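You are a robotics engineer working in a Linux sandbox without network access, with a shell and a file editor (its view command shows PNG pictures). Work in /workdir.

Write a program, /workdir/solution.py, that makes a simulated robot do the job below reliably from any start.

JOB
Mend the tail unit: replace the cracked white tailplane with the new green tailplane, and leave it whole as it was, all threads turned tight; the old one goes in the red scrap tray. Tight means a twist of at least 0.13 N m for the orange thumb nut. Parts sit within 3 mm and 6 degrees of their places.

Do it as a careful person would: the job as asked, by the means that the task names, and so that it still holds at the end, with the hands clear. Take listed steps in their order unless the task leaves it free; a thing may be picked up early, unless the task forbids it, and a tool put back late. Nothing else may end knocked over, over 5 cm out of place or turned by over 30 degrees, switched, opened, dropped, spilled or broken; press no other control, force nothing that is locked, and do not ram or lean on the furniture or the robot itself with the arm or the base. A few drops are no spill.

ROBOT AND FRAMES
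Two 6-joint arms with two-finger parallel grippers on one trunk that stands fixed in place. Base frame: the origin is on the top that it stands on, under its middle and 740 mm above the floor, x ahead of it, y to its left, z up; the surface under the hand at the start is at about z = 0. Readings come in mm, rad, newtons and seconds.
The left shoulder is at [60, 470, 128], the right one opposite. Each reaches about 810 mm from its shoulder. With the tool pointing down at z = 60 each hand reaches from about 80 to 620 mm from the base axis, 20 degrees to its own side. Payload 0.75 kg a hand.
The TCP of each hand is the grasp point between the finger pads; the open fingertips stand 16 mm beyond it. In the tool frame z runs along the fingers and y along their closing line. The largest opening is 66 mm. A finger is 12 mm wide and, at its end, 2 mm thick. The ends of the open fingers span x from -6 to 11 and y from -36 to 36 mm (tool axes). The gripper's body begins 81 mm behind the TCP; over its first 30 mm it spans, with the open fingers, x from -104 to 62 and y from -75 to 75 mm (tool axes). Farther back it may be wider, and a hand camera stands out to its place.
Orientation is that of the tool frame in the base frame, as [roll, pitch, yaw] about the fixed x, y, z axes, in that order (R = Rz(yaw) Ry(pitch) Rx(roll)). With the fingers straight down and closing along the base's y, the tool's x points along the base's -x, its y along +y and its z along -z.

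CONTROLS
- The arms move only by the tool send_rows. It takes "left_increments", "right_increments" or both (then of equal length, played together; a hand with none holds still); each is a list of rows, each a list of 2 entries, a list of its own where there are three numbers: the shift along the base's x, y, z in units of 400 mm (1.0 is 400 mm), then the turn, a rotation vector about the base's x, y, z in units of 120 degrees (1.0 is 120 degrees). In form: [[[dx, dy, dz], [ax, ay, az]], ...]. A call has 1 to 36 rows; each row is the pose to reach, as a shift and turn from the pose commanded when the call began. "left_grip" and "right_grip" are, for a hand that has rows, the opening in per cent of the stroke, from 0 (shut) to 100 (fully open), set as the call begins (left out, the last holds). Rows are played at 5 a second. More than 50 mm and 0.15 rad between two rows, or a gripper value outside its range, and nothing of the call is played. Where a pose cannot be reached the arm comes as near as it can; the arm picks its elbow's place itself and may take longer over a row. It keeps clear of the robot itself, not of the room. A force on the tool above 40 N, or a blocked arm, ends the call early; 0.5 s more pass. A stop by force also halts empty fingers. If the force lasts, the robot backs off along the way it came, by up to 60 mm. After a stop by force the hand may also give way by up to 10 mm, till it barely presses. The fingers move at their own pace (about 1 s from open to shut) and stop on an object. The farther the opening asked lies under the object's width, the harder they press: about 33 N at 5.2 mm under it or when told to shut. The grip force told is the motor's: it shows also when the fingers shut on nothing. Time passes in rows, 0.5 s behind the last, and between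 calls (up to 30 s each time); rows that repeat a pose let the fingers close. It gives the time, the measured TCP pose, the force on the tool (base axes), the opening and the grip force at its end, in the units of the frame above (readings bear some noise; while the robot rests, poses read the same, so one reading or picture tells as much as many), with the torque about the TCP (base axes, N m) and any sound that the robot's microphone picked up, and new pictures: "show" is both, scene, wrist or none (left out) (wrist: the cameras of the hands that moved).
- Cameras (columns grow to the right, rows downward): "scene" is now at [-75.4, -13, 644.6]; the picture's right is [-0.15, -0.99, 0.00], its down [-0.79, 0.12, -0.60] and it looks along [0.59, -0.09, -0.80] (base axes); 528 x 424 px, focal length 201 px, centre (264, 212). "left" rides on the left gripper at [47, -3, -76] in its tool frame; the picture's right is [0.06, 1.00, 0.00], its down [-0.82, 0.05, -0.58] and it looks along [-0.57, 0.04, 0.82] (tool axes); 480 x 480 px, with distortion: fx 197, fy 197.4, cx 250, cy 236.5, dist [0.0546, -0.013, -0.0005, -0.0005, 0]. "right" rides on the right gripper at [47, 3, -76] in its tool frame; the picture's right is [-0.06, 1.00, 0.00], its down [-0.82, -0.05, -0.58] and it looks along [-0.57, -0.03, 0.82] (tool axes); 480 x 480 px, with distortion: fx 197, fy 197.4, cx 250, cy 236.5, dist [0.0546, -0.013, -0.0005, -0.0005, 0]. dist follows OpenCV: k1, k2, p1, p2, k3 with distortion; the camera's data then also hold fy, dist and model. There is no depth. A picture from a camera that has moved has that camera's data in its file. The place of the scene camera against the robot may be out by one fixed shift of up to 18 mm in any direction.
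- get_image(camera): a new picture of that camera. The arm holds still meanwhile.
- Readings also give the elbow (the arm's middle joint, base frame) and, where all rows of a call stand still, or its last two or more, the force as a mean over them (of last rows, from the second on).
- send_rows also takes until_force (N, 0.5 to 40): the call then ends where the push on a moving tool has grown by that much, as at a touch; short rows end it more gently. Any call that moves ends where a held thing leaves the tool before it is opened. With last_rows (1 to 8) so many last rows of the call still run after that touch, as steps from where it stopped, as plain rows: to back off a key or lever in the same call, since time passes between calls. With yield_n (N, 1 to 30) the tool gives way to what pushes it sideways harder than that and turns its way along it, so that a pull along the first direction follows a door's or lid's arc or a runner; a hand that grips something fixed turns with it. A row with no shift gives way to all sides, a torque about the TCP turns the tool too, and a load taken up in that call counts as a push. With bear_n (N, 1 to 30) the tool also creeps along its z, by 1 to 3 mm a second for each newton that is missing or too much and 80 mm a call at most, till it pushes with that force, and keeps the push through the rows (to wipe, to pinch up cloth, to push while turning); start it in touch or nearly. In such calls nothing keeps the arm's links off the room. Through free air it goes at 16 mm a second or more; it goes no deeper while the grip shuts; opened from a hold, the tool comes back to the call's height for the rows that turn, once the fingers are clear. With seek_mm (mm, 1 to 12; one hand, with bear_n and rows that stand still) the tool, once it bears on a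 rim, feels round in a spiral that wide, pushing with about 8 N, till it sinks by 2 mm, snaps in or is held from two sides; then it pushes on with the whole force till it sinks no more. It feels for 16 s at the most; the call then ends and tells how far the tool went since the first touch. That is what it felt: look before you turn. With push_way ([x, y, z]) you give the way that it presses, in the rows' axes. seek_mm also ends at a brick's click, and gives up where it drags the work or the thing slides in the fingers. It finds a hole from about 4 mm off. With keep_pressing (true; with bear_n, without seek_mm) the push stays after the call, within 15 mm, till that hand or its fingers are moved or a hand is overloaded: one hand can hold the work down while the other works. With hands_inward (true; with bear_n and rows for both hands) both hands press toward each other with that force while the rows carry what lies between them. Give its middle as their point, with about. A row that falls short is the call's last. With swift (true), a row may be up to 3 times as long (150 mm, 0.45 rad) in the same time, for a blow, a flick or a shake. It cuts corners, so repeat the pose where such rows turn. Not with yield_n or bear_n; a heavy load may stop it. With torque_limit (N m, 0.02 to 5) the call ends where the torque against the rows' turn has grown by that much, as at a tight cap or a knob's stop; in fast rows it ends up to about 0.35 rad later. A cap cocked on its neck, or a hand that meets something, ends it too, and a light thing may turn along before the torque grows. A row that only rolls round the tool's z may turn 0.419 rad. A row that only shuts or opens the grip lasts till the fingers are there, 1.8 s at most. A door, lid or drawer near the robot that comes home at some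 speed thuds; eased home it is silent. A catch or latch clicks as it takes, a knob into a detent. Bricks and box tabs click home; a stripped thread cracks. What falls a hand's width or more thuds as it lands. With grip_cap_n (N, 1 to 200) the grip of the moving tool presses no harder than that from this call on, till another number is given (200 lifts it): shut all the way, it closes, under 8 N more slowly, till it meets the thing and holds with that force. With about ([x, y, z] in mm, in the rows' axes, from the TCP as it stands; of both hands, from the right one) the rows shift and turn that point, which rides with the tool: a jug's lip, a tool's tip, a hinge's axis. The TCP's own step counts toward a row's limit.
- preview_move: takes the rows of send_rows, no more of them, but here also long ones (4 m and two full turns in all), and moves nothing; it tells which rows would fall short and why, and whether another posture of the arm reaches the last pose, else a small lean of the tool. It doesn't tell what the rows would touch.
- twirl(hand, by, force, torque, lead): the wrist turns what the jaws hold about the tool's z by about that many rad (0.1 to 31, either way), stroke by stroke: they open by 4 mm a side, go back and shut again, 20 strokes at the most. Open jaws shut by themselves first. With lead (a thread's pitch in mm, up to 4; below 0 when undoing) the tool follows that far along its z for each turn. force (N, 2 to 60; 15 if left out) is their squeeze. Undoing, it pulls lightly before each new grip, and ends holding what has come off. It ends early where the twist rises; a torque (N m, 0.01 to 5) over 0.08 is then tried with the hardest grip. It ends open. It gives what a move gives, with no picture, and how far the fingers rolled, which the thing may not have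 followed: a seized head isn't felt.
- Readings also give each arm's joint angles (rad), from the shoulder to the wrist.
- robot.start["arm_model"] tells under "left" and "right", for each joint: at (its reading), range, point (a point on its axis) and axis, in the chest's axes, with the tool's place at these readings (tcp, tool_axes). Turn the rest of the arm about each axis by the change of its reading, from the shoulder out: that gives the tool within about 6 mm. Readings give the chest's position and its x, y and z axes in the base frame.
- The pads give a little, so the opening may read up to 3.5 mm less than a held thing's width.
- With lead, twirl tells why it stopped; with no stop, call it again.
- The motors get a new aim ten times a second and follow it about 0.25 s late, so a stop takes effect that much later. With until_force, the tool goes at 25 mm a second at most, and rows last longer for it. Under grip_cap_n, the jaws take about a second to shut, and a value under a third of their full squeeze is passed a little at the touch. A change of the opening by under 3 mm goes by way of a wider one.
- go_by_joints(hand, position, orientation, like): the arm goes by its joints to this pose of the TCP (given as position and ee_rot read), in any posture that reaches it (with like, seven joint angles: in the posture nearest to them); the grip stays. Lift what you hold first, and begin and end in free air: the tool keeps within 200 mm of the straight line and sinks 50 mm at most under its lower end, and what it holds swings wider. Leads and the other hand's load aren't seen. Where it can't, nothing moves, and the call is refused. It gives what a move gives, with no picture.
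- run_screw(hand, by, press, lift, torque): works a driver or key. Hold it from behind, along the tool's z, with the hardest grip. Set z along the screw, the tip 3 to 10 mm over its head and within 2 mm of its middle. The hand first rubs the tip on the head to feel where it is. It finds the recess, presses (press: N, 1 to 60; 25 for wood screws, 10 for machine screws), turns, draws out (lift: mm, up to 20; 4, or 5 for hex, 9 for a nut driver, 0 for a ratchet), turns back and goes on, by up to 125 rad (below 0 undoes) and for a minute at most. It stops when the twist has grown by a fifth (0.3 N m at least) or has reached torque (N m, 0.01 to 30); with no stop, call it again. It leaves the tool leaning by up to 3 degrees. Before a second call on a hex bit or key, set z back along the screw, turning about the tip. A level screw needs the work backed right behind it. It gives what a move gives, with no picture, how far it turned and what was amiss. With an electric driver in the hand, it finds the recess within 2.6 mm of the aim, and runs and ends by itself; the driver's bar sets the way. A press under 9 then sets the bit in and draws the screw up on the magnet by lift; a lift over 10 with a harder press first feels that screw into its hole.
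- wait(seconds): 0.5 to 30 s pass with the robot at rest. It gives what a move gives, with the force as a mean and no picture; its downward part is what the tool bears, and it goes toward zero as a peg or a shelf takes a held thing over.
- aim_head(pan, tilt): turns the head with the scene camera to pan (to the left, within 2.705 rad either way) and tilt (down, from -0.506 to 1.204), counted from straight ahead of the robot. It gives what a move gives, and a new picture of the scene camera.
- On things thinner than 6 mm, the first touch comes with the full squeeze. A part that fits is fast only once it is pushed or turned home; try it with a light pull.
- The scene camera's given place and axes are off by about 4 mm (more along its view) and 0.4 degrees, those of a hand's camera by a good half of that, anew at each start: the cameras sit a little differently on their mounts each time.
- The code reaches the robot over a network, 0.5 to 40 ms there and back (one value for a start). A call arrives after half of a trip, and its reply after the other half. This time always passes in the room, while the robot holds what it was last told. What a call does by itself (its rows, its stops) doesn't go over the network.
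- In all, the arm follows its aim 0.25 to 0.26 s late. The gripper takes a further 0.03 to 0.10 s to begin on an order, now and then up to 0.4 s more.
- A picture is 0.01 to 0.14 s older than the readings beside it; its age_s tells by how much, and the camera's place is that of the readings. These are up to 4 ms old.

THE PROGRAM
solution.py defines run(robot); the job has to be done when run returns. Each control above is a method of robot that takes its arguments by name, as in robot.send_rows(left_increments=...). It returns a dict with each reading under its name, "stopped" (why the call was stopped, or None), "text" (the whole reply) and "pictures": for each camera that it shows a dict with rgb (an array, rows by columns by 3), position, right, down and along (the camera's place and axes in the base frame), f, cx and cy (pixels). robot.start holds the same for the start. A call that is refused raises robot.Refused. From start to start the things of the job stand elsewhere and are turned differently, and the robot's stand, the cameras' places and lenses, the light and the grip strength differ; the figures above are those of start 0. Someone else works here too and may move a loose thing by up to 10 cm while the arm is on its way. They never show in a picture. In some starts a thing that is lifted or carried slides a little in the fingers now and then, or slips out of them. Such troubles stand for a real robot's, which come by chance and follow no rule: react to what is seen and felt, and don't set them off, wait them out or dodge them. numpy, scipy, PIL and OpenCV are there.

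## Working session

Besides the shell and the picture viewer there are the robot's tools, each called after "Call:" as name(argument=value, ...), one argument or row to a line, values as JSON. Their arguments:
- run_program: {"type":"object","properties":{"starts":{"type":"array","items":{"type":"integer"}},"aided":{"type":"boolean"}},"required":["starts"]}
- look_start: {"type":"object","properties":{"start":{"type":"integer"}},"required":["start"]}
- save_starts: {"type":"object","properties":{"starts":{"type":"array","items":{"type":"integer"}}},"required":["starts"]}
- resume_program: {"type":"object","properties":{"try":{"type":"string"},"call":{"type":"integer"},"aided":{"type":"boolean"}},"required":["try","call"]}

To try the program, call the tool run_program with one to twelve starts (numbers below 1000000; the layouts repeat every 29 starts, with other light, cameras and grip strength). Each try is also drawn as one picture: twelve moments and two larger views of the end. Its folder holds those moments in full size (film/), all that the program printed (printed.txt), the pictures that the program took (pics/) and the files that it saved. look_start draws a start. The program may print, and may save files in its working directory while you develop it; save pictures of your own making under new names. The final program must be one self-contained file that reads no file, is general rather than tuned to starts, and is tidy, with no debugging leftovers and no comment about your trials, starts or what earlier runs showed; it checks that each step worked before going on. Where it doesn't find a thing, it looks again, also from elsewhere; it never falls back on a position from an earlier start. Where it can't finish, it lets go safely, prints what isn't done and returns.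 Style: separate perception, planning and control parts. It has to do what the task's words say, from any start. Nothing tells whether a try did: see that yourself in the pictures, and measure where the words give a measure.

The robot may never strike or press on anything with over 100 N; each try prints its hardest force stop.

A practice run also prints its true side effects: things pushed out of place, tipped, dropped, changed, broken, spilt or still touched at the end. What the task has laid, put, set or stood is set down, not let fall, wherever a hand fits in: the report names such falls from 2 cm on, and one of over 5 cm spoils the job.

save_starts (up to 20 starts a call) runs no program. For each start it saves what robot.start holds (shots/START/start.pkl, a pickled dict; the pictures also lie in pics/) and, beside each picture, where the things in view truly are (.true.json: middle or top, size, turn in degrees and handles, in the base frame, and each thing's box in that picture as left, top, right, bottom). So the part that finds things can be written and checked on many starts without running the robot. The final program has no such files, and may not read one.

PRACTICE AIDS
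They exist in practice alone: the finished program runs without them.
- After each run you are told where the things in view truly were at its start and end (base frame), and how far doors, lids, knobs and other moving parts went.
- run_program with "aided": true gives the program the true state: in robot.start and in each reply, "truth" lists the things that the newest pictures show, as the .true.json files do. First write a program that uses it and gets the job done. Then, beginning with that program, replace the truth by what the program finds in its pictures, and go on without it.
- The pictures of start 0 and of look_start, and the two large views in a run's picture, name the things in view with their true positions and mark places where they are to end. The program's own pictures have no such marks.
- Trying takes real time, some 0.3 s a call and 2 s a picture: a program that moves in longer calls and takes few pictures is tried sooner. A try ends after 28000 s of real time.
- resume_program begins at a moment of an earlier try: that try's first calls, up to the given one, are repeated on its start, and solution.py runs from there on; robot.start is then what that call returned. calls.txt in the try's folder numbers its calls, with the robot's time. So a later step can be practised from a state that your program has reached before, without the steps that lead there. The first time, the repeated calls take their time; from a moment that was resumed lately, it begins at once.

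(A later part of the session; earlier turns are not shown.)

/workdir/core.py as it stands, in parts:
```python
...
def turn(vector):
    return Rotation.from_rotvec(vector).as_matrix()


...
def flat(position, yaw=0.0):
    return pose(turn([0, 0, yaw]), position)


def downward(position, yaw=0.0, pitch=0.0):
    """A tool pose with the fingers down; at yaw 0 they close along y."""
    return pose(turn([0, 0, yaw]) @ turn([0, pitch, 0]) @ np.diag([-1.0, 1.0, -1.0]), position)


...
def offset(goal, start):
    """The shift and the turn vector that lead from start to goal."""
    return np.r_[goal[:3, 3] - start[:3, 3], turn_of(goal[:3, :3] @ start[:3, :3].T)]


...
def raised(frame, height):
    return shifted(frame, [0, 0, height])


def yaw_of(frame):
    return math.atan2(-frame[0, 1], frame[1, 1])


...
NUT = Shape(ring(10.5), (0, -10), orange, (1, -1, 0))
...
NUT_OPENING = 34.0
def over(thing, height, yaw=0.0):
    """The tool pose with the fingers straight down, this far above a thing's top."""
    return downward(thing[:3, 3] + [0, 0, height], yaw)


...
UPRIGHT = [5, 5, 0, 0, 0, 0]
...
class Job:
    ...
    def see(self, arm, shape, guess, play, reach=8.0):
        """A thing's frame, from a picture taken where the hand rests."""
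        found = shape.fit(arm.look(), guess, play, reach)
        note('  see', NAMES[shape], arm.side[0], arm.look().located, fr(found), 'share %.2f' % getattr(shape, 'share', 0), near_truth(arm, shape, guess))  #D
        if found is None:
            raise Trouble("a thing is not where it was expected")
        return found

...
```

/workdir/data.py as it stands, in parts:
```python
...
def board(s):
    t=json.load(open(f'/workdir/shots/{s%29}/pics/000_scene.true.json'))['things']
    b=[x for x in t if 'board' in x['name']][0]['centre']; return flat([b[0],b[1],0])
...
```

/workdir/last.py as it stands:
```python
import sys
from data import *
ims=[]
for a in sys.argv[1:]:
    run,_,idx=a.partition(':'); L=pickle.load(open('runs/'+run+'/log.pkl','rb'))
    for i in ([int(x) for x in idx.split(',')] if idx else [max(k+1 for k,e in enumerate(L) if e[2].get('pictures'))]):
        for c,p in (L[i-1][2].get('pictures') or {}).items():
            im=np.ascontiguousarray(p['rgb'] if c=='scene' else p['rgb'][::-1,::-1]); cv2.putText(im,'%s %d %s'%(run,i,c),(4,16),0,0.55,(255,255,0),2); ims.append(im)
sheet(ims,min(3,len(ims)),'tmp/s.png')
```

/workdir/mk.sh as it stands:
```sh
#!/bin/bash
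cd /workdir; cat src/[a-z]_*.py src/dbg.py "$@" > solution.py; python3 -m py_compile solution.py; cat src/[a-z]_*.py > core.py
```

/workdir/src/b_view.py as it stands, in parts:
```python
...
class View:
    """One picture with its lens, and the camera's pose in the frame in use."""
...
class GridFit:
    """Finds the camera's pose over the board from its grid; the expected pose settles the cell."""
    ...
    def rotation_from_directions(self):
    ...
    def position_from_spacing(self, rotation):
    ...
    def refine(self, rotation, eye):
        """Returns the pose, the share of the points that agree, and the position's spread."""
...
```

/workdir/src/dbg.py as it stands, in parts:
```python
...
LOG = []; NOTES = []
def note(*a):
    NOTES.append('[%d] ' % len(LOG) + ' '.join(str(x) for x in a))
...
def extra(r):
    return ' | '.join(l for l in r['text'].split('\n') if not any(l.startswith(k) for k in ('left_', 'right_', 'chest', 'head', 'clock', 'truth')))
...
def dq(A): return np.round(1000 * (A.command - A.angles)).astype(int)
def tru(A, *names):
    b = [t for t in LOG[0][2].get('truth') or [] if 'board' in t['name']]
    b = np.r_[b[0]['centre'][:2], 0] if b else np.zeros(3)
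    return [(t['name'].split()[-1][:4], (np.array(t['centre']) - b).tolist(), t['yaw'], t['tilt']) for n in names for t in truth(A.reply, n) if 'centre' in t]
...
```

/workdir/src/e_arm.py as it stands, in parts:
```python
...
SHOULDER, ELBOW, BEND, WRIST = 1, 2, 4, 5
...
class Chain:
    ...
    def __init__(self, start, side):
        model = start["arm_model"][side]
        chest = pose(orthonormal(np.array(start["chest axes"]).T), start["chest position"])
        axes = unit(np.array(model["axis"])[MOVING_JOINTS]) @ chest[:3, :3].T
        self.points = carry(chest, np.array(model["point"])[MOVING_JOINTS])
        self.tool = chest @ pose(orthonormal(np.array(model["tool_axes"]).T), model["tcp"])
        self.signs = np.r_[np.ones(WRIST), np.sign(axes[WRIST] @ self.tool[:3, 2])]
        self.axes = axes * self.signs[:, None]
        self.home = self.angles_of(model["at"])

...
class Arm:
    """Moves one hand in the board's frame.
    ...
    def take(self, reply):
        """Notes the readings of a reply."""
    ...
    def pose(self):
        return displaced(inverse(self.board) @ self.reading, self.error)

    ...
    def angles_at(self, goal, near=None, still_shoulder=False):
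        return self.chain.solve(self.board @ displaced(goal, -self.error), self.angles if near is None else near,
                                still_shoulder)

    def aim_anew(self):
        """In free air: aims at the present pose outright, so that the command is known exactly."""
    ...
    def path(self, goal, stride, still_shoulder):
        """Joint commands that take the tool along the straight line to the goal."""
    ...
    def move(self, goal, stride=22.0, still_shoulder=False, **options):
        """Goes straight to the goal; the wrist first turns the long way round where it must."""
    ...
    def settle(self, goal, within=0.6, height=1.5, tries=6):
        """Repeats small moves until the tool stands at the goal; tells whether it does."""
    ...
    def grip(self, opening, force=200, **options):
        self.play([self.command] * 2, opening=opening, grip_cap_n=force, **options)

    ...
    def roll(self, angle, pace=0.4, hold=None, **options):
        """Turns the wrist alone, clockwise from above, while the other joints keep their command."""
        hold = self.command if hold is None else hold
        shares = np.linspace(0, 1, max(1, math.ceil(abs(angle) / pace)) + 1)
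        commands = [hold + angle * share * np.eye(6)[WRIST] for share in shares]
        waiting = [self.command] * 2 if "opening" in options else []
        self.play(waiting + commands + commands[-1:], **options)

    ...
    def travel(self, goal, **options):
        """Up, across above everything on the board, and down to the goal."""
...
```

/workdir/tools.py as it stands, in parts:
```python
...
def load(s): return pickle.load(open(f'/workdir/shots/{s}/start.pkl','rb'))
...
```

```bash
cd /workdir; cat > tl.sh <<'E'
#!/bin/bash
# tail of notes: tl.sh RUN n [width]
grep -v "File \"\|^ *[\^~]\|^    [a-z]\|Traceback" /workdir/runs/$1/notes.txt | sed "s/\[ *-\?0\. *-\?0\. *-\?0\.\]//g; s/  */ /g; s/\[ /[/g; s/ \]/]/g; s/\.0,/,/g; s/\.0\]/]/g; s/'//g" | tail -$2 | cut -c1-${3:-190}
E
chmod +x tl.sh; for s in 1 3 7 8 9 10 11 12; do echo == $s; ./tl.sh 019_start$s 7; done; python3 last.py 019_start1 019_start3 019_start4 019_start7 019_start8 019_start9 019_start10 019_start11 019_start12
```

```text
== 1
[279] step 0.80 0.17 22 [-16.92 23. 103.63] 18.3
[280] step 0.85 0.26 17 [-16.92 23. 103.53] 18.3
[281] step 0.90 0.26 24 [-16.92 23. 103.53] 18.3
[283] see green l True None share 0.56 ([-17, -2, 82], -90, 0)
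 Job(robot).run()
<run_path>.Trouble: a thing is not where it was expected

== 3
[94] see white r True [-19.37 -2.38 86.2] [0.01 0.25 0.58] share 0.91 ([-19, -2, 83], -89, 0)
[94] slid [-0.28 -0.57 -0.18] [0.56 1.27 -0.04]
[95] see white r True [-20.29 -3.18 117.42] [-0.15 0.64 0.82] share 0.89 ([-20, -3, 114], -89, 0)
[95] slid [0.01 0.1 -0.03] [-0.06 0.21 0.01]
 Job(robot).run()
<run_path>.Trouble: stopped in row 2 (right hand): the held thing left the tool; the commanded pose is now the measured one

== 7
[108] slid [-0.2 0.43 -0.6] [0.17 0.56 0.76]
[109] see green l True [54.8 250.51 65.67] [0.35 0.15 0.9] share 1.00 ([55, 251, 62], -89, 1)
[109] slid [-0.01 0.05 0.05] [-0.07 -0.35 -0.]
[112] see boom l False None share 0.00 ([-10, -2, 78], -88, 0)
 Job(robot).run()
<run_path>.Trouble: a thing is not where it was expected

== 8
[52] bare [30. -200.] False
[53] bare [30. -260.] False
[54] bare [30. -320.] False
[55] see nut r True None share 0.48 ([33, -319, 44], 158, 18)
 Job(robot).run()
<run_path>.Trouble: a thing is not where it was expected

== 9
[212] in hand [-1.01 -0.03 2.59] [-0.38 -1.16 2.78]
[215] see boom l True [-18.63 27.76 86.] [0. -0. -0.24] share 0.80 ([-12, 2, 78], -90, 0)
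[216] see nut l True None share 0.91 ([-18, 29, 105], -68, 3)
 Job(robot).run()
 held, lambda guess: self.nut_in_hand(arm, guess))
<run_path>.Trouble: a thing is not where it was expected

== 10
[115] slid [-0.12 -0.26 -0.13] [0.05 0.24 0.34]
[116] see green l True [54.85 249.42 66.65] [0.23 0.05 0.28] share 0.99 ([55, 250, 63], -90, 0)
[116] slid [0.03 0.04 0.04] [-0.04 -0.09 0.02]
[119] see boom l False None share 0.00 ([-5, -3, 78], -82, 0)
 Job(robot).run()
<run_path>.Trouble: a thing is not where it was expected

== 11
[135] see green l True [-19.12 0.73 85.92] [-0.05 -0.2 0.66] share 0.92 ([-19, 1, 83], -89, 0)
[135] STEP DONE 316.6 271.1
[139] see nut r True [-34.45 -199.5 23.] share 1.00 ([-34, -199, 16], 162, 0)
[140] see nut r True None share 1.00 ([-12, -133, 19], 161, 23)
 Job(robot).run()
<run_path>.Trouble: a thing is not where it was expected

== 12
[249] hover l at [-19.72 26.96 118.26] tilt [-0.03 0.42] yaw 0.2 miss [0.37 -0.63 0.24] [-0.53 -0.34 -0.16] F [-0.7, 2.5, -2.3] Mz 0.0 w 18.4 None t 502.9
[250] probe l at [-19.02 24.56 115.36] tilt [0.38 -0.28] yaw 0.1 miss [-0.33 1.77 3.14] [0.16 0.06 -0.1] F [2.5, -3.1, 4.4] Mz -0.01 w 18.4 None t 504.8
[252] see nut l True None share 1.00 ([-19, 28, 106], -64, 0)
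 Job(robot).run()
 held, lambda guess: self.nut_in_hand(arm, guess))
<run_path>.Trouble: a thing is not where it was expected
```

View /workdir/tmp/s.png

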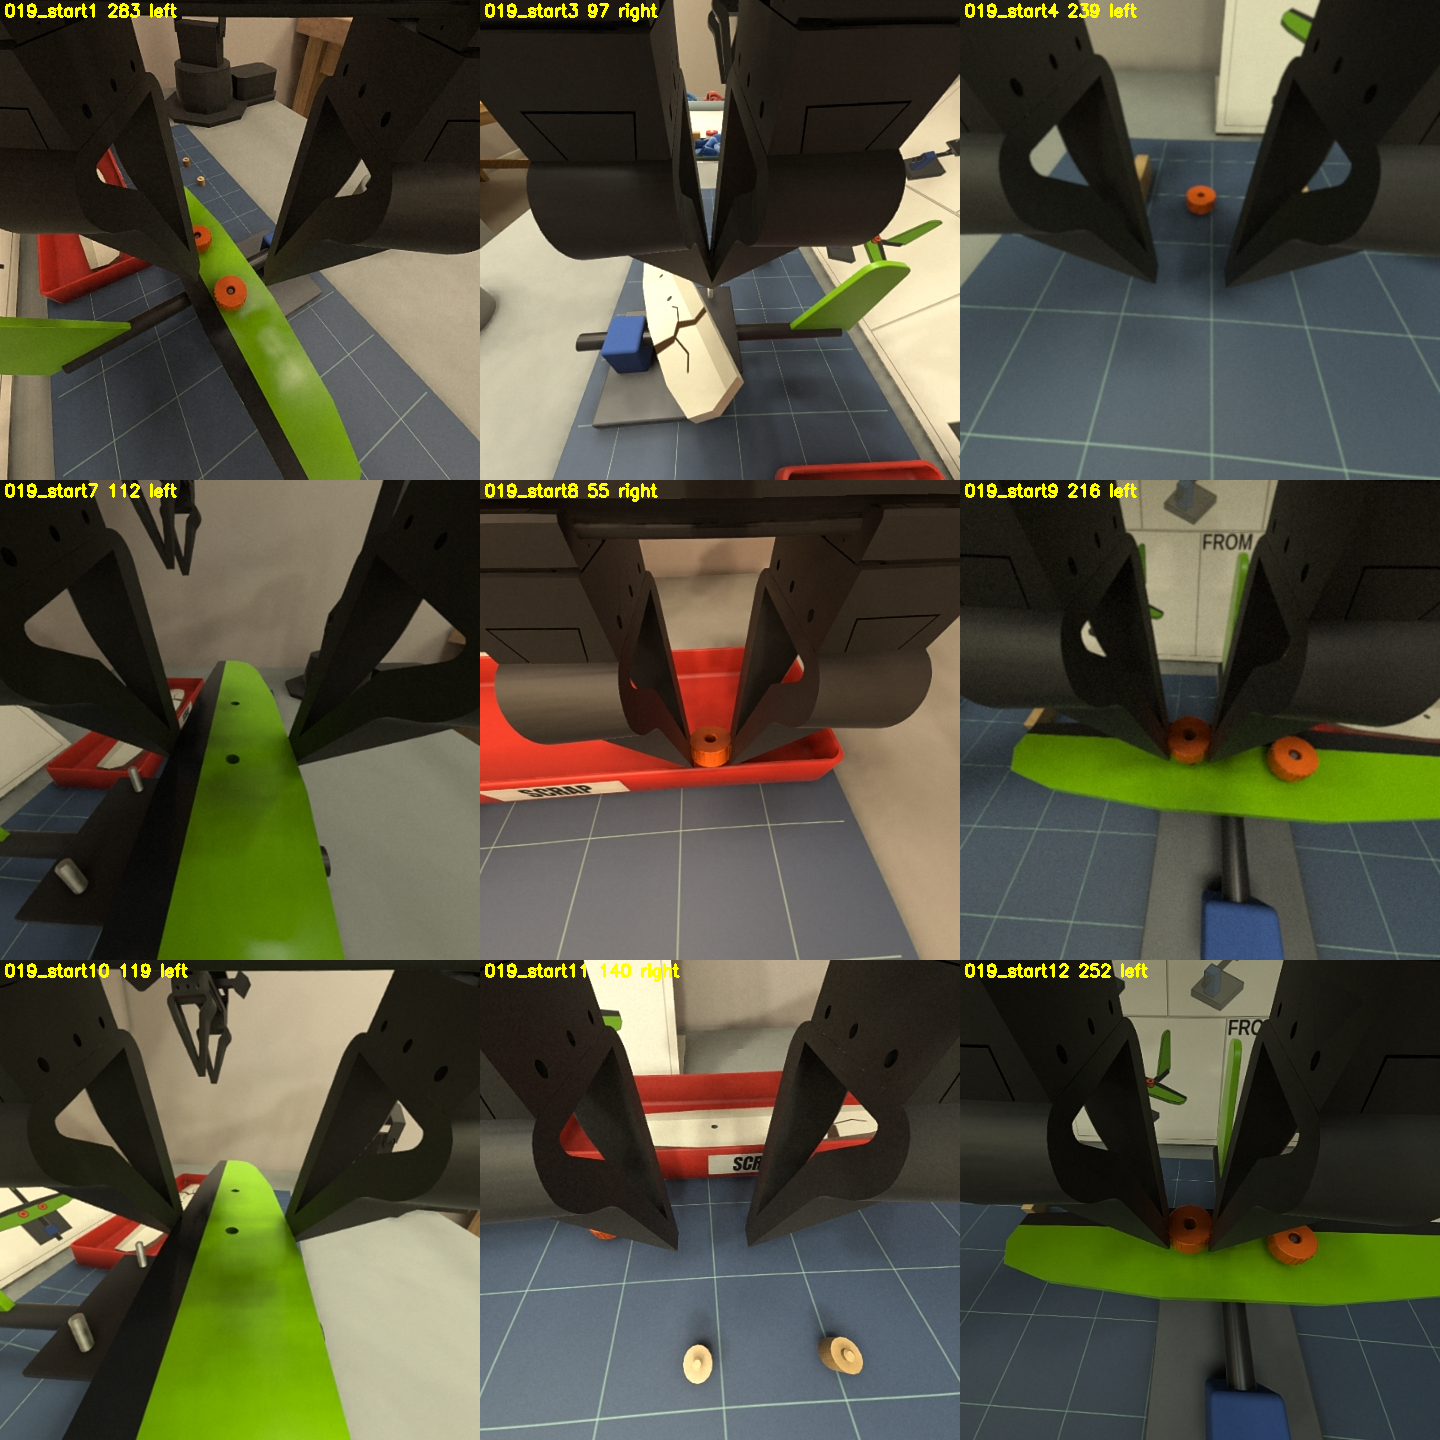

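```bash
cd /workdir && ./tl.sh 019_start10 200 170 | sed -n 3,52p; echo; ./tl.sh 019_start4 90 150 | grep -v "step -"
```

```text
[9] see nut r True [-20.18 -26.48 100.] [-0. 0. 0.01] share 0.98 ([-20, -26, 93], -90, 0)
[10] see nut r True [-20.16 -26.27 100.] [-0. 0. 0.01] share 1.00 ([-20, -26, 93], -90, 0)
[14] undone r at [-21.26 -28.6 101.55] tilt [-0.46 -0.71] yaw -136.3 miss [1.15 2.09 2.45] [0.81 -0.27 28.52] F [-2.6, -1.1, -1.5] Mz -0.04 w 18.8 None t 25.5
[15] see nut r True [-20.27 -27.68 100.74] [-0. 0. 0.01] share 1.00 ([-20, -28, 94], -115, 0)
[18] undone r at [-14.89 -26.85 106.22] tilt [0.73 0.58] yaw -136.4 miss [-5.28 -0.13 -1.49] [-0.76 0.57 28.67] F [4.6, 2.3, -0.6] Mz -0.01 w 18.8 None t 36.5
[19] see nut r True [-16.86 -28.91 101.47] [-0. 0. 0.01] share 0.96 ([-17, -29, 94], -156, 0)
[22] undone r at [-17.32 -29.7 107.11] tilt [0.13 -0.05] yaw -136.7 miss [-0.1 1.21 -1.64] [0.02 0.14 28.68] F [-3.2, -4, -0.5] Mz -0.02 w 20.1 None t 47.4
[23] see nut r True [-17.22 -29.52 102.21] [-0. 0. 0.01] share 1.00 ([-17, -29, 95], 175, 0)
[26] undone r at [-16.41 -29.16 108.05] tilt [0.3 0.23] yaw -136.7 miss [-1.3 0.15 -1.83] [-0.3 0.23 28.29] F [-0.6, -2.7, -4.1] Mz -0.04 w 19.1 None t 58.4
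[27] see nut r True [-17.2 -29.65 102.95] [-0. 0. 0.01] share 1.00 ([-17, -29, 96], 149, 0)
[29] undone r at [-13.48 -28.78 108.97] tilt [0.47 0.66] yaw -136.5 miss [-4.2 -0.36 -2.01] [-0.76 0.3 28.05] F [3, 1.4, 0] Mz -0.03 w 18.8 None t 68.5
[30] see nut r True [-14.81 -30.04 103.69] [-0. 0. 0.01] share 0.98 ([-15, -30, 97], 113, 0)
[33] undone r at [-15.17 -31.12 108.69] tilt [0.06 0.05] yaw -137.2 miss [-0.22 1.47 -1.] [-0.07 0.05 28.81] F [-2.9, -4.1, -0.7] Mz -0.04 w 19.8 None t 79.5
[34] see nut r True [-15.24 -31.06 104.43] [-0. 0. 0.01] share 0.96 ([-15, -31, 97], 84, 0)
[36] undone r at [-13.95 -30.63 109.63] tilt [0.26 0.13] yaw -136.8 miss [-1.79 0.05 -1.2] [-0.19 0.23 28.] F [-0.8, -1.6, -1.9] Mz 0.0 w 19.1 None t 90.5
[37] see nut r True [-14.73 -31.04 104.8] [-0. 0. 0.01] share 1.00 ([-15, -31, 98], 57, 0)
[40] undone r at [-14.12 -30.39 111.62] tilt [0.32 0.17] yaw -136.8 miss [-1.15 -0.19 -2.82] [-0.25 0.28 28.23] F [1, -1.3, -0.4] Mz 0.04 w 19.1 None t 101.5
[41] see white r True [-16.56 0.95 88.14] [-2.26 -5.86 4.16] share 0.65 ([-16, -5, 82], -87, 0)
[44] bare [-35. -200.] True
[45] see nut r True [-35.32 -198.96 38.48] [-0.01 0.03 0.64] share 1.00 ([-35, -198, 32], 165, 0)
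[45] in hand [-0.87 0.13 5.96] [-0.93 0.04 6.81]
[46] parked r at [-35.65 -200.51 28.45] tilt [-0.16 0.22] yaw 0.2 miss [-0.18 0.37 0.52] [-0.12 0.19 -0.18] F [-1.6, -0.1, 6.1] Mz 0.07 w 19.1 None t 115.2
[48] see nut r True [-35.07 -200.14 23.] share 1.00 ([-35, -200, 16], 165, 0)
[48] STEP DONE 3.9 118.1
[51] see nut r True [-17.13 20.83 100.] [-0. 0. 0.01] share 1.00 ([-17, 21, 93], -87, 0)
[52] see nut r True [-17.19 20.98 100.] [-0. 0. 0.01] share 1.00 ([-17, 21, 93], -87, 0)
[56] undone r at [-16.92 21.24 102.54] tilt [0.13 -0.17] yaw -133.7 miss [-0.65 0.34 1.46] [0.13 0.17 29.55] F [-0.5, -2.7, -6.7] Mz -0.02 w 18.8 None t 137.1
[57] see nut r True [-17.05 20.89 100.74] [-0. 0. 0.01] share 1.00 ([-17, 21, 94], -115, 0)
[59] undone r at [-14.46 22.27 104.29] tilt [0.37 0.42] yaw -133.7 miss [-2.98 -0.8 0.45] [-0.5 0.25 28.68] F [3.2, 2.1, -0.4] Mz -0.04 w 18.8 None t 147.7
[60] see nut r True [-15.77 21.1 101.47] [-0. 0. 0.01] share 1.00 ([-16, 21, 94], -154, 0)
[62] undone r at [-16.31 20.68 106.06] tilt [-0.09 -0.16] yaw -133.6 miss [0.05 0.92 -0.58] [0.18 -0.05 28.39] F [-2.9, -5.4, -2.6] Mz -0.05 w 19.8 None t 157.7
[63] see nut r True [-15.78 21.15 102.21] [-0. 0. 0.01] share 0.98 ([-16, 21, 95], 176, 0)
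[65] undone r at [-15.63 21.68 107.14] tilt [0.04 0.04] yaw -133.6 miss [-0.64 -0.03 -0.93] [-0.05 0.03 28.17] F [-1.3, -3.5, 0.6] Mz -0.01 w 19.1 None t 168.0
[66] see nut r True [-15.82 21.28 102.95] [-0. 0. 0.01] share 1.00 ([-16, 22, 96], 151, 0)
[68] undone r at [-14.92 22.13 107.89] tilt [0.27 0.14] yaw -133.7 miss [-1.39 -0.36 -0.94] [-0.2 0.23 28.45] F [0.8, -2.3, 0] Mz -0.01 w 18.8 None t 178.6
[69] see nut r True [-15.65 21.46 103.69] [-0. 0. 0.01] share 0.98 ([-15, 22, 97], 116, 0)
[71] undone r at [-15.52 21.59 108.87] tilt [0.15 -0.01] yaw -133.5 miss [-0.64 0.33 -1.18] [-0.03 0.15 28.4] F [-2.2, -3.9, -7.4] Mz -0.03 w 19.8 None t 188.6
[72] see nut r True [-15.6 21.52 104.43] [-0. 0. 0.01] share 1.00 ([-15, 22, 97], 87, 0)
[78] undone r at [-15.18 22.08 111.07] tilt [0.14 0.2] yaw -133.5 miss [-0.95 -0.09 -2.64] [-0.23 0.09 28.34] F [0, 0.5, -1.1] Mz 0.0 w 19.1 None t 203.6
[79] see nut r True [-15.75 21.7 104.8] [-0. 0. 0.01] share 0.98 ([-16, 22, 98], 63, 0)
[83] undone r at [-16.59 20.81 110.32] tilt [-0.03 -0.43] yaw -133.4 miss [0.31 1.35 -1.52] [0.43 0.07 28.24] F [-2.6, -5.8, -0.6] Mz -0.05 w 19.5 None t 215.7
[84] see white r True [-12.23 -3.84 85.81] [-0.32 -0.96 8.24] share 0.81 ([-12, -4, 83], -82, 0)
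[88] bare [-35. -200.] False
[90] bare [-35. -260.] True
[91] see nut r True [-36.22 -258.99 38.6] [0.1 0.15 0.5] share 1.00 ([-36, -258, 32], 166, 1)
[91] in hand [2.04 0.06 4.57] [1.25 -0.03 5.51]
[92] parked r at [-32.7 -259.86 26.97] tilt [0.46 0.39] yaw 0.1 miss [-0.29 -0.22 0.61] [-0.12 0.13 -0.09] F [0.3, 1.1, 4.6] Mz -0.04 w 19.5 None t 233.9
[94] see nut r True [-35.27 -259.35 23.] share 1.00 ([-35, -259, 16], 166, 0)
[94] STEP DONE 3.9 236.8
[96] search tray r True [72.5 -237.5 39.] [-0. -0. -180.] 1.09 [76.3 -235.64 39.] [-0. 0. -179.99]

[112] STEP DONE 241.6 269.1
[115] search green l True [55. 252.5 36.] 1.31 [55.35 249.33 36.] 
[115] grasp left [0. 16. 5.5] [119.66 119.66 -15.04]
[116] see green l True [54.81 249.05 36.] [0. 0. 0.14] share 0.88 ([55, 250, 33], -90, 0)
[117] see green l True [54.8 249.44 36.] [0. 0. 0.07] share 0.97 ([55, 250, 33], -90, 0)
[124] see green l True [55.48 249.33 35.74] [-0.03 1.73 -0.02] share 0.99 ([55, 250, 33], -90, 0)
[124] slid [0.2 -0.58 -0.07] [-0.18 1.75 -0.35]
[125] see green l True [55.2 249.07 66.52] [-0.17 1.54 -0.45] share 0.98 ([55, 250, 63], -90, 0)
[125] slid [0.01 0.02 -0.05] [-0.09 -0.2 -0.02]
[128] see boom l True [-17.74 1.97 79.] [-0. 0. -0.28] share 0.77 ([-11, 2, 78], -90, 0)
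[128] see green l True [-88.98 -21.5 129.31] [0.81 1.37 -0.89] share 0.94 ([-89, -21, 125], -91, 1)
[128] slid [-0.01 -0.21 -0.24] [0.01 -0.78 -0.02]
[130] see green l True [-17.22 2.36 105.53] [-0.19 0.68 -0.22] share 0.98 ([-17, 3, 102], -90, 1)
[130] slid [0.01 0.22 0.27] [0.11 0.93 0.05]
[136] hover l at [-17.79 19.75 111.77] tilt [1.33 -13.37] yaw -90.1 miss [-0.07 -0.31 0.23] [-0.37 -0.21 0.13] F [0.4, -0.5, 0.3] Mz -0.01 w 51.1 None
[137] probe l at [-17.89 19.85 104.67] tilt [1.86 -13.92] yaw -89.9 miss [0.03 -0.41 7.33] [0.21 0.28 -0.07] F [2.7, -4.4, 0.1] Mz 0.02 w 51.1 None t 
[138] see green l True [-17.99 2.77 86.58] [-0.07 -2.17 -0.18] share 0.92 ([-18, 3, 83], -90, 2)
[138] slid [-0.21 0.37 0.31] [-0.08 -2.19 -0.02]
[140] see green l True [-17.88 2.75 86.26] [-0.05 -0.28 -0.12] share 0.91 ([-18, 3, 83], -90, 0)
[140] STEP DONE 319.5 275.7
[143] see nut l True [-34.66 200.38 23.] share 1.00 ([-35, 201, 16], -73, 0)
[144] see nut l True [-35.09 200.29 23.] share 1.00 ([-35, 201, 16], -73, 0)
[147] see nut l True [-34.8 201.07 22.95] [0.14 -0.04 0.19] share 0.96 ([-35, 202, 16], -69, 1)
[147] in hand [0.05 -0.09 4.48] [0.23 -0.68 4.05]
[150] see boom l True [-18.03 -23.88 86.] [-0. 0. -0.12] share 0.80 ([-11, 2, 78], -90, 0)
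[151] see nut l True [-17.57 -23.13 111.72] [0.4 0.19 0.07] share 0.86 ([-18, -23, 105], -68, 1)
[151] in hand [-0.21 -0.01 6.52] [0.05 -0.09 4.48]
[157] hover l at [-18.18 -23.16 120.04] tilt [-0.08 0.42] yaw -0.1 miss [-0.08 -0.71 -0.02] [-0.4 -0.31 -0.06] F [3.1, -4.7, 2.1] Mz -0.02 w 18.3 None
[158] probe l at [-18.08 -23.46 114.14] tilt [0.15 0.18] yaw -0.2 miss [-0.18 -0.41 5.88] [-0.16 -0.08 0.04] F [2.7, -4.4, 1.9] Mz 0.02 w 18.3 None t 
[159] see nut l True [-18.06 -23.8 104.89] [0.04 -0.04 0.1] share 0.95 ([-18, -23, 98], -68, 0)
[159] in hand [-0.04 -0.01 5.97] [-0.21 -0.01 6.52]
[160] see nut l True [-17.77 -24.21 104.8] share 1.00 ([-18, -23, 98], -68, 0)
[163] screwed l at [-14.39 -24.32 107.44] tilt [0.44 -0.49] yaw 136.2 miss F [4, -5.7, 5] Mz 0.02 w 19.5 None t 359.2
[164] see nut l True [-15.69 -23.11 104.06] share 1.00 ([-16, -22, 97], -37, 0)
[167] screwed l at [-16.13 -22.91 107.73] tilt [0.02 -0.05] yaw 136.1 miss F [0.8, -2.5, 13.7] Mz 0.06 w 19.5 None t 369.7
[168] see nut l True [-15.63 -23.12 103.32] share 1.00 ([-16, -22, 96], -10, 0)
[171] screwed l at [-15.4 -23.07 106.17] tilt [0.09 -0.06] yaw 136.6 miss F [2.5, -4.3, 9.1] Mz 0.03 w 18.6 None t 380.5
[172] see nut l True [-15.59 -23.33 102.58] share 1.00 ([-16, -23, 96], 22, 0)
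[175] screwed l at [-15.38 -23.37 106.05] tilt [0.04 -0.07] yaw 136.5 miss F [-2.3, 5.5, 2.7] Mz 0.02 w 19.8 None t 391.0
[176] see nut l True [-15.5 -23.38 101.85] share 1.00 ([-16, -23, 95], 50, 0)
[180] screwed l at [-15.24 -23.35 105.18] tilt [0.05 -0.17] yaw 136.3 miss F [-0.6, 0.2, 4.4] Mz 0.03 w 18.9 None t 402.6
[181] see nut l True [-15.42 -23.67 101.11] share 1.00 ([-15, -23, 94], 75, 0)
[184] screwed l at [-13.58 -24.18 104.] tilt [0.13 -0.38] yaw 141.4 miss F [2.9, -2.9, 3.3] Mz 0.03 w 18.6 None t 413.4
[185] see nut l True [-14.55 -23.73 100.38] share 1.00 ([-15, -23, 93], 116, 0)
[207] step 0.00 0.02 1 [-14.65 -23.86 102.09] 19.5
[208] step 0.20 0.07 2 [-14.75 -23.86 101.99] 19.5
[209] step 0.40 0.04 2 [-14.75 -23.86 101.99] 19.5
[210] step 0.60 0.1 8 [-14.85 -23.76 101.89] 19.5
[211] step 0.80 0.12 9 [-14.85 -23.76 101.89] 19.5
[212] step 0.85 0.08 5 [-14.85 -23.76 101.69] 19.5
[213] step 0.90 0.01 2 [-14.95 -23.76 101.79] 19.2
[214] step 1.10 0.16 10 [-14.15 -22.86 101.69] 18.3
[215] step 1.30 0.06 5 [-14.05 -22.96 101.69] 18.3
[216] step 1.35 0.06 5 [-13.95 -23.06 101.69] 18.3
[217] step 1.55 0.09 5 [-13.95 -23.16 101.69] 18.3
[218] step 1.75 0.1 12 [-13.95 -23.26 101.59] 18.3
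[219] step 1.80 0.07 5 [-13.95 -23.36 101.59] 18.3
[220] step 2.00 0.1 13 [-14.05 -23.36 101.59] 18.3
[221] step 2.20 0.09 11 [-14.15 -23.56 101.59] 18.3
[222] step 2.25 0.07 10 [-14.25 -23.56 101.59] 18.3
[223] step 2.45 0.12 9 [-14.25 -23.66 101.59] 18.3
[224] step 2.50 0.12 12 [-14.35 -23.66 101.49] 18.3
[225] step 2.55 0.13 5 [-14.35 -23.76 101.49] 18.3
[226] step 2.60 0.13 9 [-14.35 -23.76 101.49] 18.3
[227] see nut l True [-14.54 -24.03 100.] share 1.00 ([-15, -23, 93], 171, 0)
[230] step 2.65 0.11 9 [-14.67 -24.26 104.91] 18.6
[231] step 2.70 0.22 13 [-14.67 -24.26 104.81] 18.3
[232] step 2.75 0.32 22 [-14.67 -24.26 104.71] 18.6
[233] step 2.80 0.38 29 [-14.57 -24.36 104.51] 18.6
[235] see green l True [-12.59 2.67 86.] [-0. 0. -3.43] share 0.79 ([-12, 3, 82], -93, 0)
[235] STEP DONE 492.5 275.7
[238] see nut l True [-33.98 260.84 23.] share 1.00 ([-34, 261, 16], -75, 0)
[239] see nut l True None share 1.00 ([42, 260, 17], -54, 5)
 Job(robot).run()
<run_path>.Trouble: a thing is not where it was expected
```

```bash
cd /workdir && cat > t31.py <<'E'
from data import *
class R: pass
for run in ('019_start7','019_start10','018_start3','018_start28'):
    L=pickle.load(open(f'runs/{run}/log.pkl','rb')); S=pickle.load(open(f'runs/{run}/snaps.pkl','rb'))[-1][1]
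    r=R(); r.start=L[0][2]; a=Arm(r,'left'); a.board=S['arms'][0]['board']; a.mount=S['arms'][0]['mount']; a.error=S['arms'][0]['error']
    seat=flat([-20,0,86]); print(run,a.board[:2,3],a.error)
    for lean in (0,0.15,0.25,0.35,0.45,0.55):
        g=pose(turn([-lean,0,0]),[0,16,5.5])@downward([0,0,0],-math.pi/2)
        out=[]
        for h in (0,40,90):
            q=a.angles_at(raised(seat@g,h)); out.append(q[[1,2,3,4]])
        print('  ',lean,*out)
    a.take(L[-1][2]); v=View(L[-1][2]['pictures']['left']); v.pose=a.pose@a.mount
    G=GridFit(v); print('  count',G.count)
    if G.count:
        for rot in (G.expected[:3,:3],G.rotation_from_directions()):
            f,share,spread=G.refine(rot,G.position_from_spacing(rot)); print('  ',share,spread,offset(f,G.expected))
E
python3 t31.py; python3 - <<'E'
import sys; sys.path.insert(0,'/workdir')
from data import *
import collections
print(collections.Counter(tuple(board(s)[:2,3]) for s in range(29)))
L=pickle.load(open('/workdir/runs/019_start4/log.pkl','rb'))
for i in range(158,240):
    r=L[i][2]
    t={x['name'].split()[-1]+str(k if 'nut' in x['name'] else ''):(x['centre'],x['yaw'],x['tilt']) for k,x in enumerate(r.get('truth') or []) if 'centre' in x and ('boom' in x['name'] or 'green' in x['name'] or ('nut' in x['name'] and x['centre'][2]>80))}
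    if t and r.get('pictures'): print(i+1,t)
E
grep -A22 '^\[185\]' runs/019_start4/notes.txt | sed 's/  */ /g' | cut -c1-90
```

```text
019_start7 [336.38 -48.02] [ 0.    0.    0.    0.06 -0.06  0.01]
   0 [0.82 0.73 0.08 1.57] [0.85 0.54 0.08 1.73] [1.78 0.3  1.09 3.12]
   0.15 [0.68 0.99 0.16 1.32] [0.68 0.87 0.16 1.45] [0.71 0.64 0.16 1.64]
   0.25 [0.62 1.13 0.23 1.17] [0.6  1.03 0.22 1.29] [0.6  0.85 0.21 1.46]
   0.35 [0.56 1.25 0.31 1.04] [0.53 1.16 0.29 1.15] [0.52 1.01 0.28 1.3 ]
   0.45 [0.52 1.36 0.41 0.91] [0.48 1.28 0.38 1.02] [0.46 1.15 0.35 1.16]
   0.55 [0.48 1.45 0.54 0.8 ] [0.44 1.38 0.49 0.89] [0.41 1.26 0.45 1.03]
  count 182
   1.0 3.3598337659758193 [ 0.4   2.69 -5.13 -0.01  0.   -0.05]
   1.0 3.3598336735765724 [ 0.4   2.69 -5.13 -0.01  0.   -0.05]
019_start10 [337.12 -53.98] [0.   0.   0.   0.03 0.   0.06]
   0 [0.85 0.69 0.01 1.58] [0.89 0.47 0.01 1.75] [ 1.99  1.1  -0.01  3.55]
   0.15 [0.71 0.96 0.09 1.32] [0.7  0.84 0.09 1.45] [0.75 0.59 0.09 1.66]
   0.25 [0.64 1.1  0.16 1.18] [0.62 0.99 0.15 1.29] [0.63 0.81 0.15 1.47]
   0.35 [0.58 1.22 0.24 1.04] [0.56 1.13 0.23 1.15] [0.55 0.97 0.22 1.31]
   0.45 [0.54 1.32 0.34 0.91] [0.5  1.24 0.32 1.02] [0.48 1.11 0.29 1.17]
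   0.55 [0.5  1.42 0.47 0.8 ] [0.46 1.35 0.43 0.9 ] [0.43 1.23 0.39 1.04]
  count 187
   0.9946524064171123 2.137067451660147 [ 3.32  0.62 -0.33 -0.01  0.03 -0.02]
   0.9946524064171123 2.13706745111872 [ 3.32  0.62 -0.33 -0.01  0.03 -0.02]
018_start3 [341.72 -47.13] [ 0.    0.    0.   -0.02  0.01 -0.01]
   0 [ 0.89  0.62 -0.02  1.66] [ 0.97  0.31 -0.02  1.88] [ 1.26  2.3  -0.02  3.97]
   0.15 [0.73 0.92 0.05 1.38] [0.72 0.79 0.05 1.51] [0.79 0.5  0.05 1.74]
   0.25 [0.65 1.07 0.11 1.23] [0.63 0.96 0.11 1.35] [0.65 0.76 0.1  1.53]
   0.35 [0.59 1.2  0.18 1.08] [0.56 1.11 0.17 1.19] [0.56 0.94 0.16 1.36]
   0.45 [0.53 1.31 0.26 0.94] [0.5  1.23 0.24 1.05] [0.49 1.09 0.22 1.2 ]
   0.55 [0.49 1.41 0.37 0.81] [0.45 1.34 0.34 0.92] [0.43 1.22 0.31 1.06]
  count 178
   0.9943820224719101 5.359557412692484 [-0.25  1.39  1.56  0.   -0.01  0.01]
   0.9943820224719101 5.359557350383906 [-0.25  1.39  1.56  0.   -0.01  0.01]
018_start28 [336.87  -3.04] [ 0.03  1.58 -0.36  0.06 -0.01 -0.04]
   0 [0.6  1.12 0.04 1.37] [0.59 1.01 0.04 1.49] [0.6  0.82 0.04 1.67]
   0.15 [0.51 1.3  0.12 1.16] [0.48 1.21 0.12 1.28] [0.47 1.05 0.11 1.44]
   0.25 [0.46 1.4  0.19 1.03] [0.42 1.32 0.18 1.14] [0.41 1.18 0.17 1.3 ]
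   0.35 [0.41 1.5  0.28 0.9 ] [0.37 1.42 0.26 1.01] [0.35 1.29 0.24 1.16]
   0.45 [0.37 1.59 0.4  0.78] [0.33 1.52 0.36 0.89] [0.3  1.4  0.32 1.04]
   0.55 [0.35 1.67 0.55 0.68] [0.3  1.61 0.49 0.78] [0.25 1.5  0.43 0.92]
  count 573
   0.9982547993019197 0.49522031885170376 [-3.02 -1.39 -4.05  0.   -0.02  0.02]
   0.9982547993019197 0.4952203178264539 [-3.02 -1.39 -4.05  0.   -0.02  0.02]
Counter({(np.float64(290.0), np.float64(0.0)): 15, (np.float64(340.0), np.float64(50.0)): 5, (np.float64(340.0), np.float64(-50.0)): 4, (np.float64(240.0), np.float64(0.0)): 3, (np.float64(290.0), np.float64(50.0)): 1, (np.float64(340.0), np.float64(0.0)): 1})
159 {'tailplane': ([322.0, 53.0, 83.0], -90.0, 0), 'nut2': ([322.0, 27.0, 98.0], -68.0, 0), 'boom': ([329.0, 53.0, 78.0], -90.0, 0)}
160 {'tailplane': ([322.0, 53.0, 83.0], -90.0, 0), 'nut2': ([322.0, 27.0, 98.0], -68.0, 0), 'boom': ([329.0, 53.0, 78.0], -90.0, 0)}
164 {'tailplane': ([326.0, 54.0, 83.0], -93.0, 0), 'nut2': ([324.0, 28.0, 97.0], -37.0, 0), 'boom': ([332.0, 53.0, 78.0], -93.0, 0)}
168 {'tailplane': ([326.0, 54.0, 83.0], -93.0, 0), 'nut2': ([324.0, 28.0, 96.0], -10.0, 0), 'boom': ([332.0, 53.0, 78.0], -93.0, 0)}
172 {'tailplane': ([326.0, 54.0, 83.0], -93.0, 0), 'nut2': ([324.0, 27.0, 96.0], 22.0, 0), 'boom': ([332.0, 53.0, 78.0], -93.0, 0)}
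176 {'tailplane': ([326.0, 54.0, 83.0], -93.0, 0), 'nut2': ([324.0, 27.0, 95.0], 50.0, 0), 'boom': ([332.0, 53.0, 78.0], -93.0, 0)}
181 {'tailplane': ([326.0, 54.0, 83.0], -91.0, 0), 'nut2': ([325.0, 27.0, 94.0], 75.0, 0), 'boom': ([332.0, 53.0, 78.0], -93.0, 0)}
185 {'tailplane': ([328.0, 54.0, 83.0], -93.0, 0), 'nut2': ([325.0, 27.0, 93.0], 116.0, 0), 'boom': ([334.0, 52.0, 78.0], -95.0, 0)}
227 {'tailplane': ([328.0, 53.0, 82.0], -93.0, 0), 'nut2': ([325.0, 27.0, 93.0], 171.0, 0), 'boom': ([334.0, 52.0, 78.0], -95.0, 0)}
235 {'tailplane': ([328.0, 53.0, 82.0], -93.0, 0), 'nut2': ([325.0, 27.0, 93.0], 171.0, 0), 'boom': ([334.0, 52.0, 78.0], -95.0, 0)}
238 {'tailplane': ([328.0, 53.0, 82.0], -93.0, 0), 'nut2': ([325.0, 27.0, 93.0], 171.0, 0), 'boom': ([334.0, 52.0, 78.0], -95.0, 0)}
239 {'tailplane': ([328.0, 53.0, 82.0], -93.0, 0), 'nut2': ([325.0, 27.0, 93.0], 171.0, 0), 'boom': ([334.0, 52.0, 78.0], -95.0, 0)}
[185] see nut l True [-14.55 -23.73 100.38] [ 0. 0. -0.] share 1.00 ([-15.0, -23.0, 93.0],
[193] step -2.80 0.06 -1 [-14.95 -23.06 102.29] 19.5
[194] step -2.60 0.07 2 [-14.85 -23.16 102.19] 19.5
[195] step -2.40 0.04 4 [-14.85 -23.16 102.19] 19.5
[196] step -2.20 0.02 5 [-14.75 -23.26 102.39] 19.5
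[197] step -2.00 0.04 3 [-14.75 -23.36 102.29] 19.5
[198] step -1.80 0.0 4 [-14.65 -23.36 102.29] 19.5
[199] step -1.60 0.03 7 [-14.65 -23.46 102.29] 19.5
[200] step -1.40 0.02 2 [-14.65 -23.46 102.29] 19.5
[201] step -1.20 0.05 6 [-14.65 -23.56 102.19] 19.5
[202] step -1.00 0.02 2 [-14.65 -23.66 102.19] 19.5
[203] step -0.80 0.03 0 [-14.65 -23.66 102.19] 19.5
[204] step -0.60 0.02 3 [-14.65 -23.76 102.19] 19.5
[205] step -0.40 0.05 7 [-14.75 -23.76 102.09] 19.5
[206] step -0.20 0.04 3 [-14.65 -23.86 102.09] 19.5
[207] step 0.00 0.02 1 [-14.65 -23.86 102.09] 19.5
[208] step 0.20 0.07 2 [-14.75 -23.86 101.99] 19.5
[209] step 0.40 0.04 2 [-14.75 -23.86 101.99] 19.5
[210] step 0.60 0.1 8 [-14.85 -23.76 101.89] 19.5
[211] step 0.80 0.12 9 [-14.85 -23.76 101.89] 19.5
[212] step 0.85 0.08 5 [-14.85 -23.76 101.69] 19.5
[213] step 0.90 0.01 2 [-14.95 -23.76 101.79] 19.2
[214] step 1.10 0.16 10 [-14.15 -22.86 101.69] 18.3Traceback (most recent call last):
  File "<stdin>", line 7, in <module>
IndexError: list index out of range
```

```bash
cd /workdir && cat > res.py <<'E'
"""res.py RUN [snapshot index]: writes rs.py with restore(robot) -> Job"""
import sys,pickle,base64
run='runs/'+sys.argv[1]; k=int(sys.argv[2]) if len(sys.argv)>2 else -1
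L=pickle.load(open(run+'/log.pkl','rb')); st=L[0][2]; S=pickle.load(open(run+'/snaps.pkl','rb'))
print('snapshots at calls',[s[0] for s in S],'-> use',S[k][0],'of',len(L)-1)
keep={k:st[k] for k in ('arm_model','chest axes','chest position')}
keep['truth']=[t for t in st.get('truth') or [] if 'board' in t['name']]
open('rs.py','w').write('import base64\nSAVED = '+repr(base64.b64encode(pickle.dumps((keep,S[k][1]))))+'''
def restore(robot, aim=True):
    keep, state = pickle.loads(base64.b64decode(SAVED))
    robot.start = {**robot.start, **keep}; LOG[0] = ('start', {}, robot.start)
    job = Job(robot)
    for a, d in zip(job.arms, state.pop('arms')):
        a.__dict__.update(d)
        if aim: a.aim_anew()
    job.__dict__.update(state)
    return job
''')
E
python3 res.py 019_start2
cat > exp10.py <<'E'
def experiment(robot):
    job = restore(robot); arm = job.arms[0]; n = 1
    def grab():
        nut = job.see(arm, NUT, job.nuts[n], UPRIGHT)
        goal = over(nut, 5.5, yaw_of(arm.pose)); arm.move(goal, stride=5); arm.settle(goal, 0.6, 0.8); arm.grip(0, look=True)
        return goal
    def step(a, look=True):
        arm.roll(a, pace=abs(a) / 3, look=look)
        t = [x for x in tru(arm, 'nut') if x[1][1] > 0]; b = tru(arm, 'boom')
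        note('wrist %.1f' % math.degrees(arm.angles[WRIST]), 'Mz', arm.twist, 'lag', dq(arm)[WRIST], 'w', arm.opening, 'z %.1f' % arm.pose[2, 3], 'nut', t[0][2] if t else None, 'boom', b[0][2] if b else None, extra(arm.reply)[:60] if 'sound' in arm.reply['text'] else '')
    arm.travel(over(job.nuts[n], 40), look=True)
    grab(); step(0.001)
    for _ in range(14):
        step(-0.04)
    for _ in range(3):
        step(-0.2)
    note('tighten')
    for _ in range(3):
        step(0.15)
    for _ in range(24):
        step(0.04)
        if arm.twist > 0.22: break
    note('regrip'); arm.grip(NUT_OPENING, look=True); grab(); step(0.001)
    for _ in range(24):
        step(0.03)
        if arm.twist > 0.42: break
    note('regrip'); arm.grip(NUT_OPENING, look=True); grab(); step(0.001)
    for _ in range(16):
        step(-0.04)
E
./mk.sh rs.py exp10.py
```

```text
snapshots at calls [46, 88, 102, 131, 211, 293] -> use 293 of 295
```

Call:
resume_program(
  try="runs/019_start2",
  call=294,
  aided=true,
)

```text
start 2: the program ran to its end; ended at 754 s after 85 calls; force stops 0; side effects: tail nut is still touched; picture: runs/020_start2/film.png
truly, at the start (base frame, mm): new green tailplane middle [295.0, 250.0, 33.0], turned -90.0 degrees; orange thumb nut middle [220.0, 26.0, 93.0], turned -90.0 degrees; orange thumb nut middle [220.0, -26.0, 93.0], turned -90.0 degrees; cracked white tailplane middle [220.0, 0.0, 82.0], turned -90.0 degrees; tail scrap top [315.0, -235.0, 13.0], turned -90.0 degrees; tail boom middle [226.0, 0.0, 78.0], turned -90.0 degrees; tail repair board middle [240.0, 0.0, 15.0], turned -90.0 degrees; tail leaflet middle [508.0, -22.0, 133.0], turned -90.0 degrees; red scrap tray middle [315.0, -235.0, 24.0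], turned -90.0 degrees
truly, at the end (base frame, mm): new green tailplane middle [221.0, -4.0, 82.0], turned -89.0 degrees; orange thumb nut middle [221.0, 22.0, 93.0], turned -101.0 degrees; orange thumb nut middle [221.0, -30.0, 93.0], turned 119.0 degrees; cracked white tailplane middle [315.0, -233.0, 17.0], turned -90.0 degrees; tail scrap top [315.0, -235.0, 13.0], turned -90.0 degrees; tail boom middle [227.0, -4.0, 78.0], turned -89.0 degrees; tail repair board middle [240.0, 0.0, 15.0], turned -90.0 degrees; red scrap tray middle [315.0, -235.0, 24.0], turned -90.0 degrees; tail leaflet middle [508.0, -22.0, 133.0], turned -90.0 degrees
```

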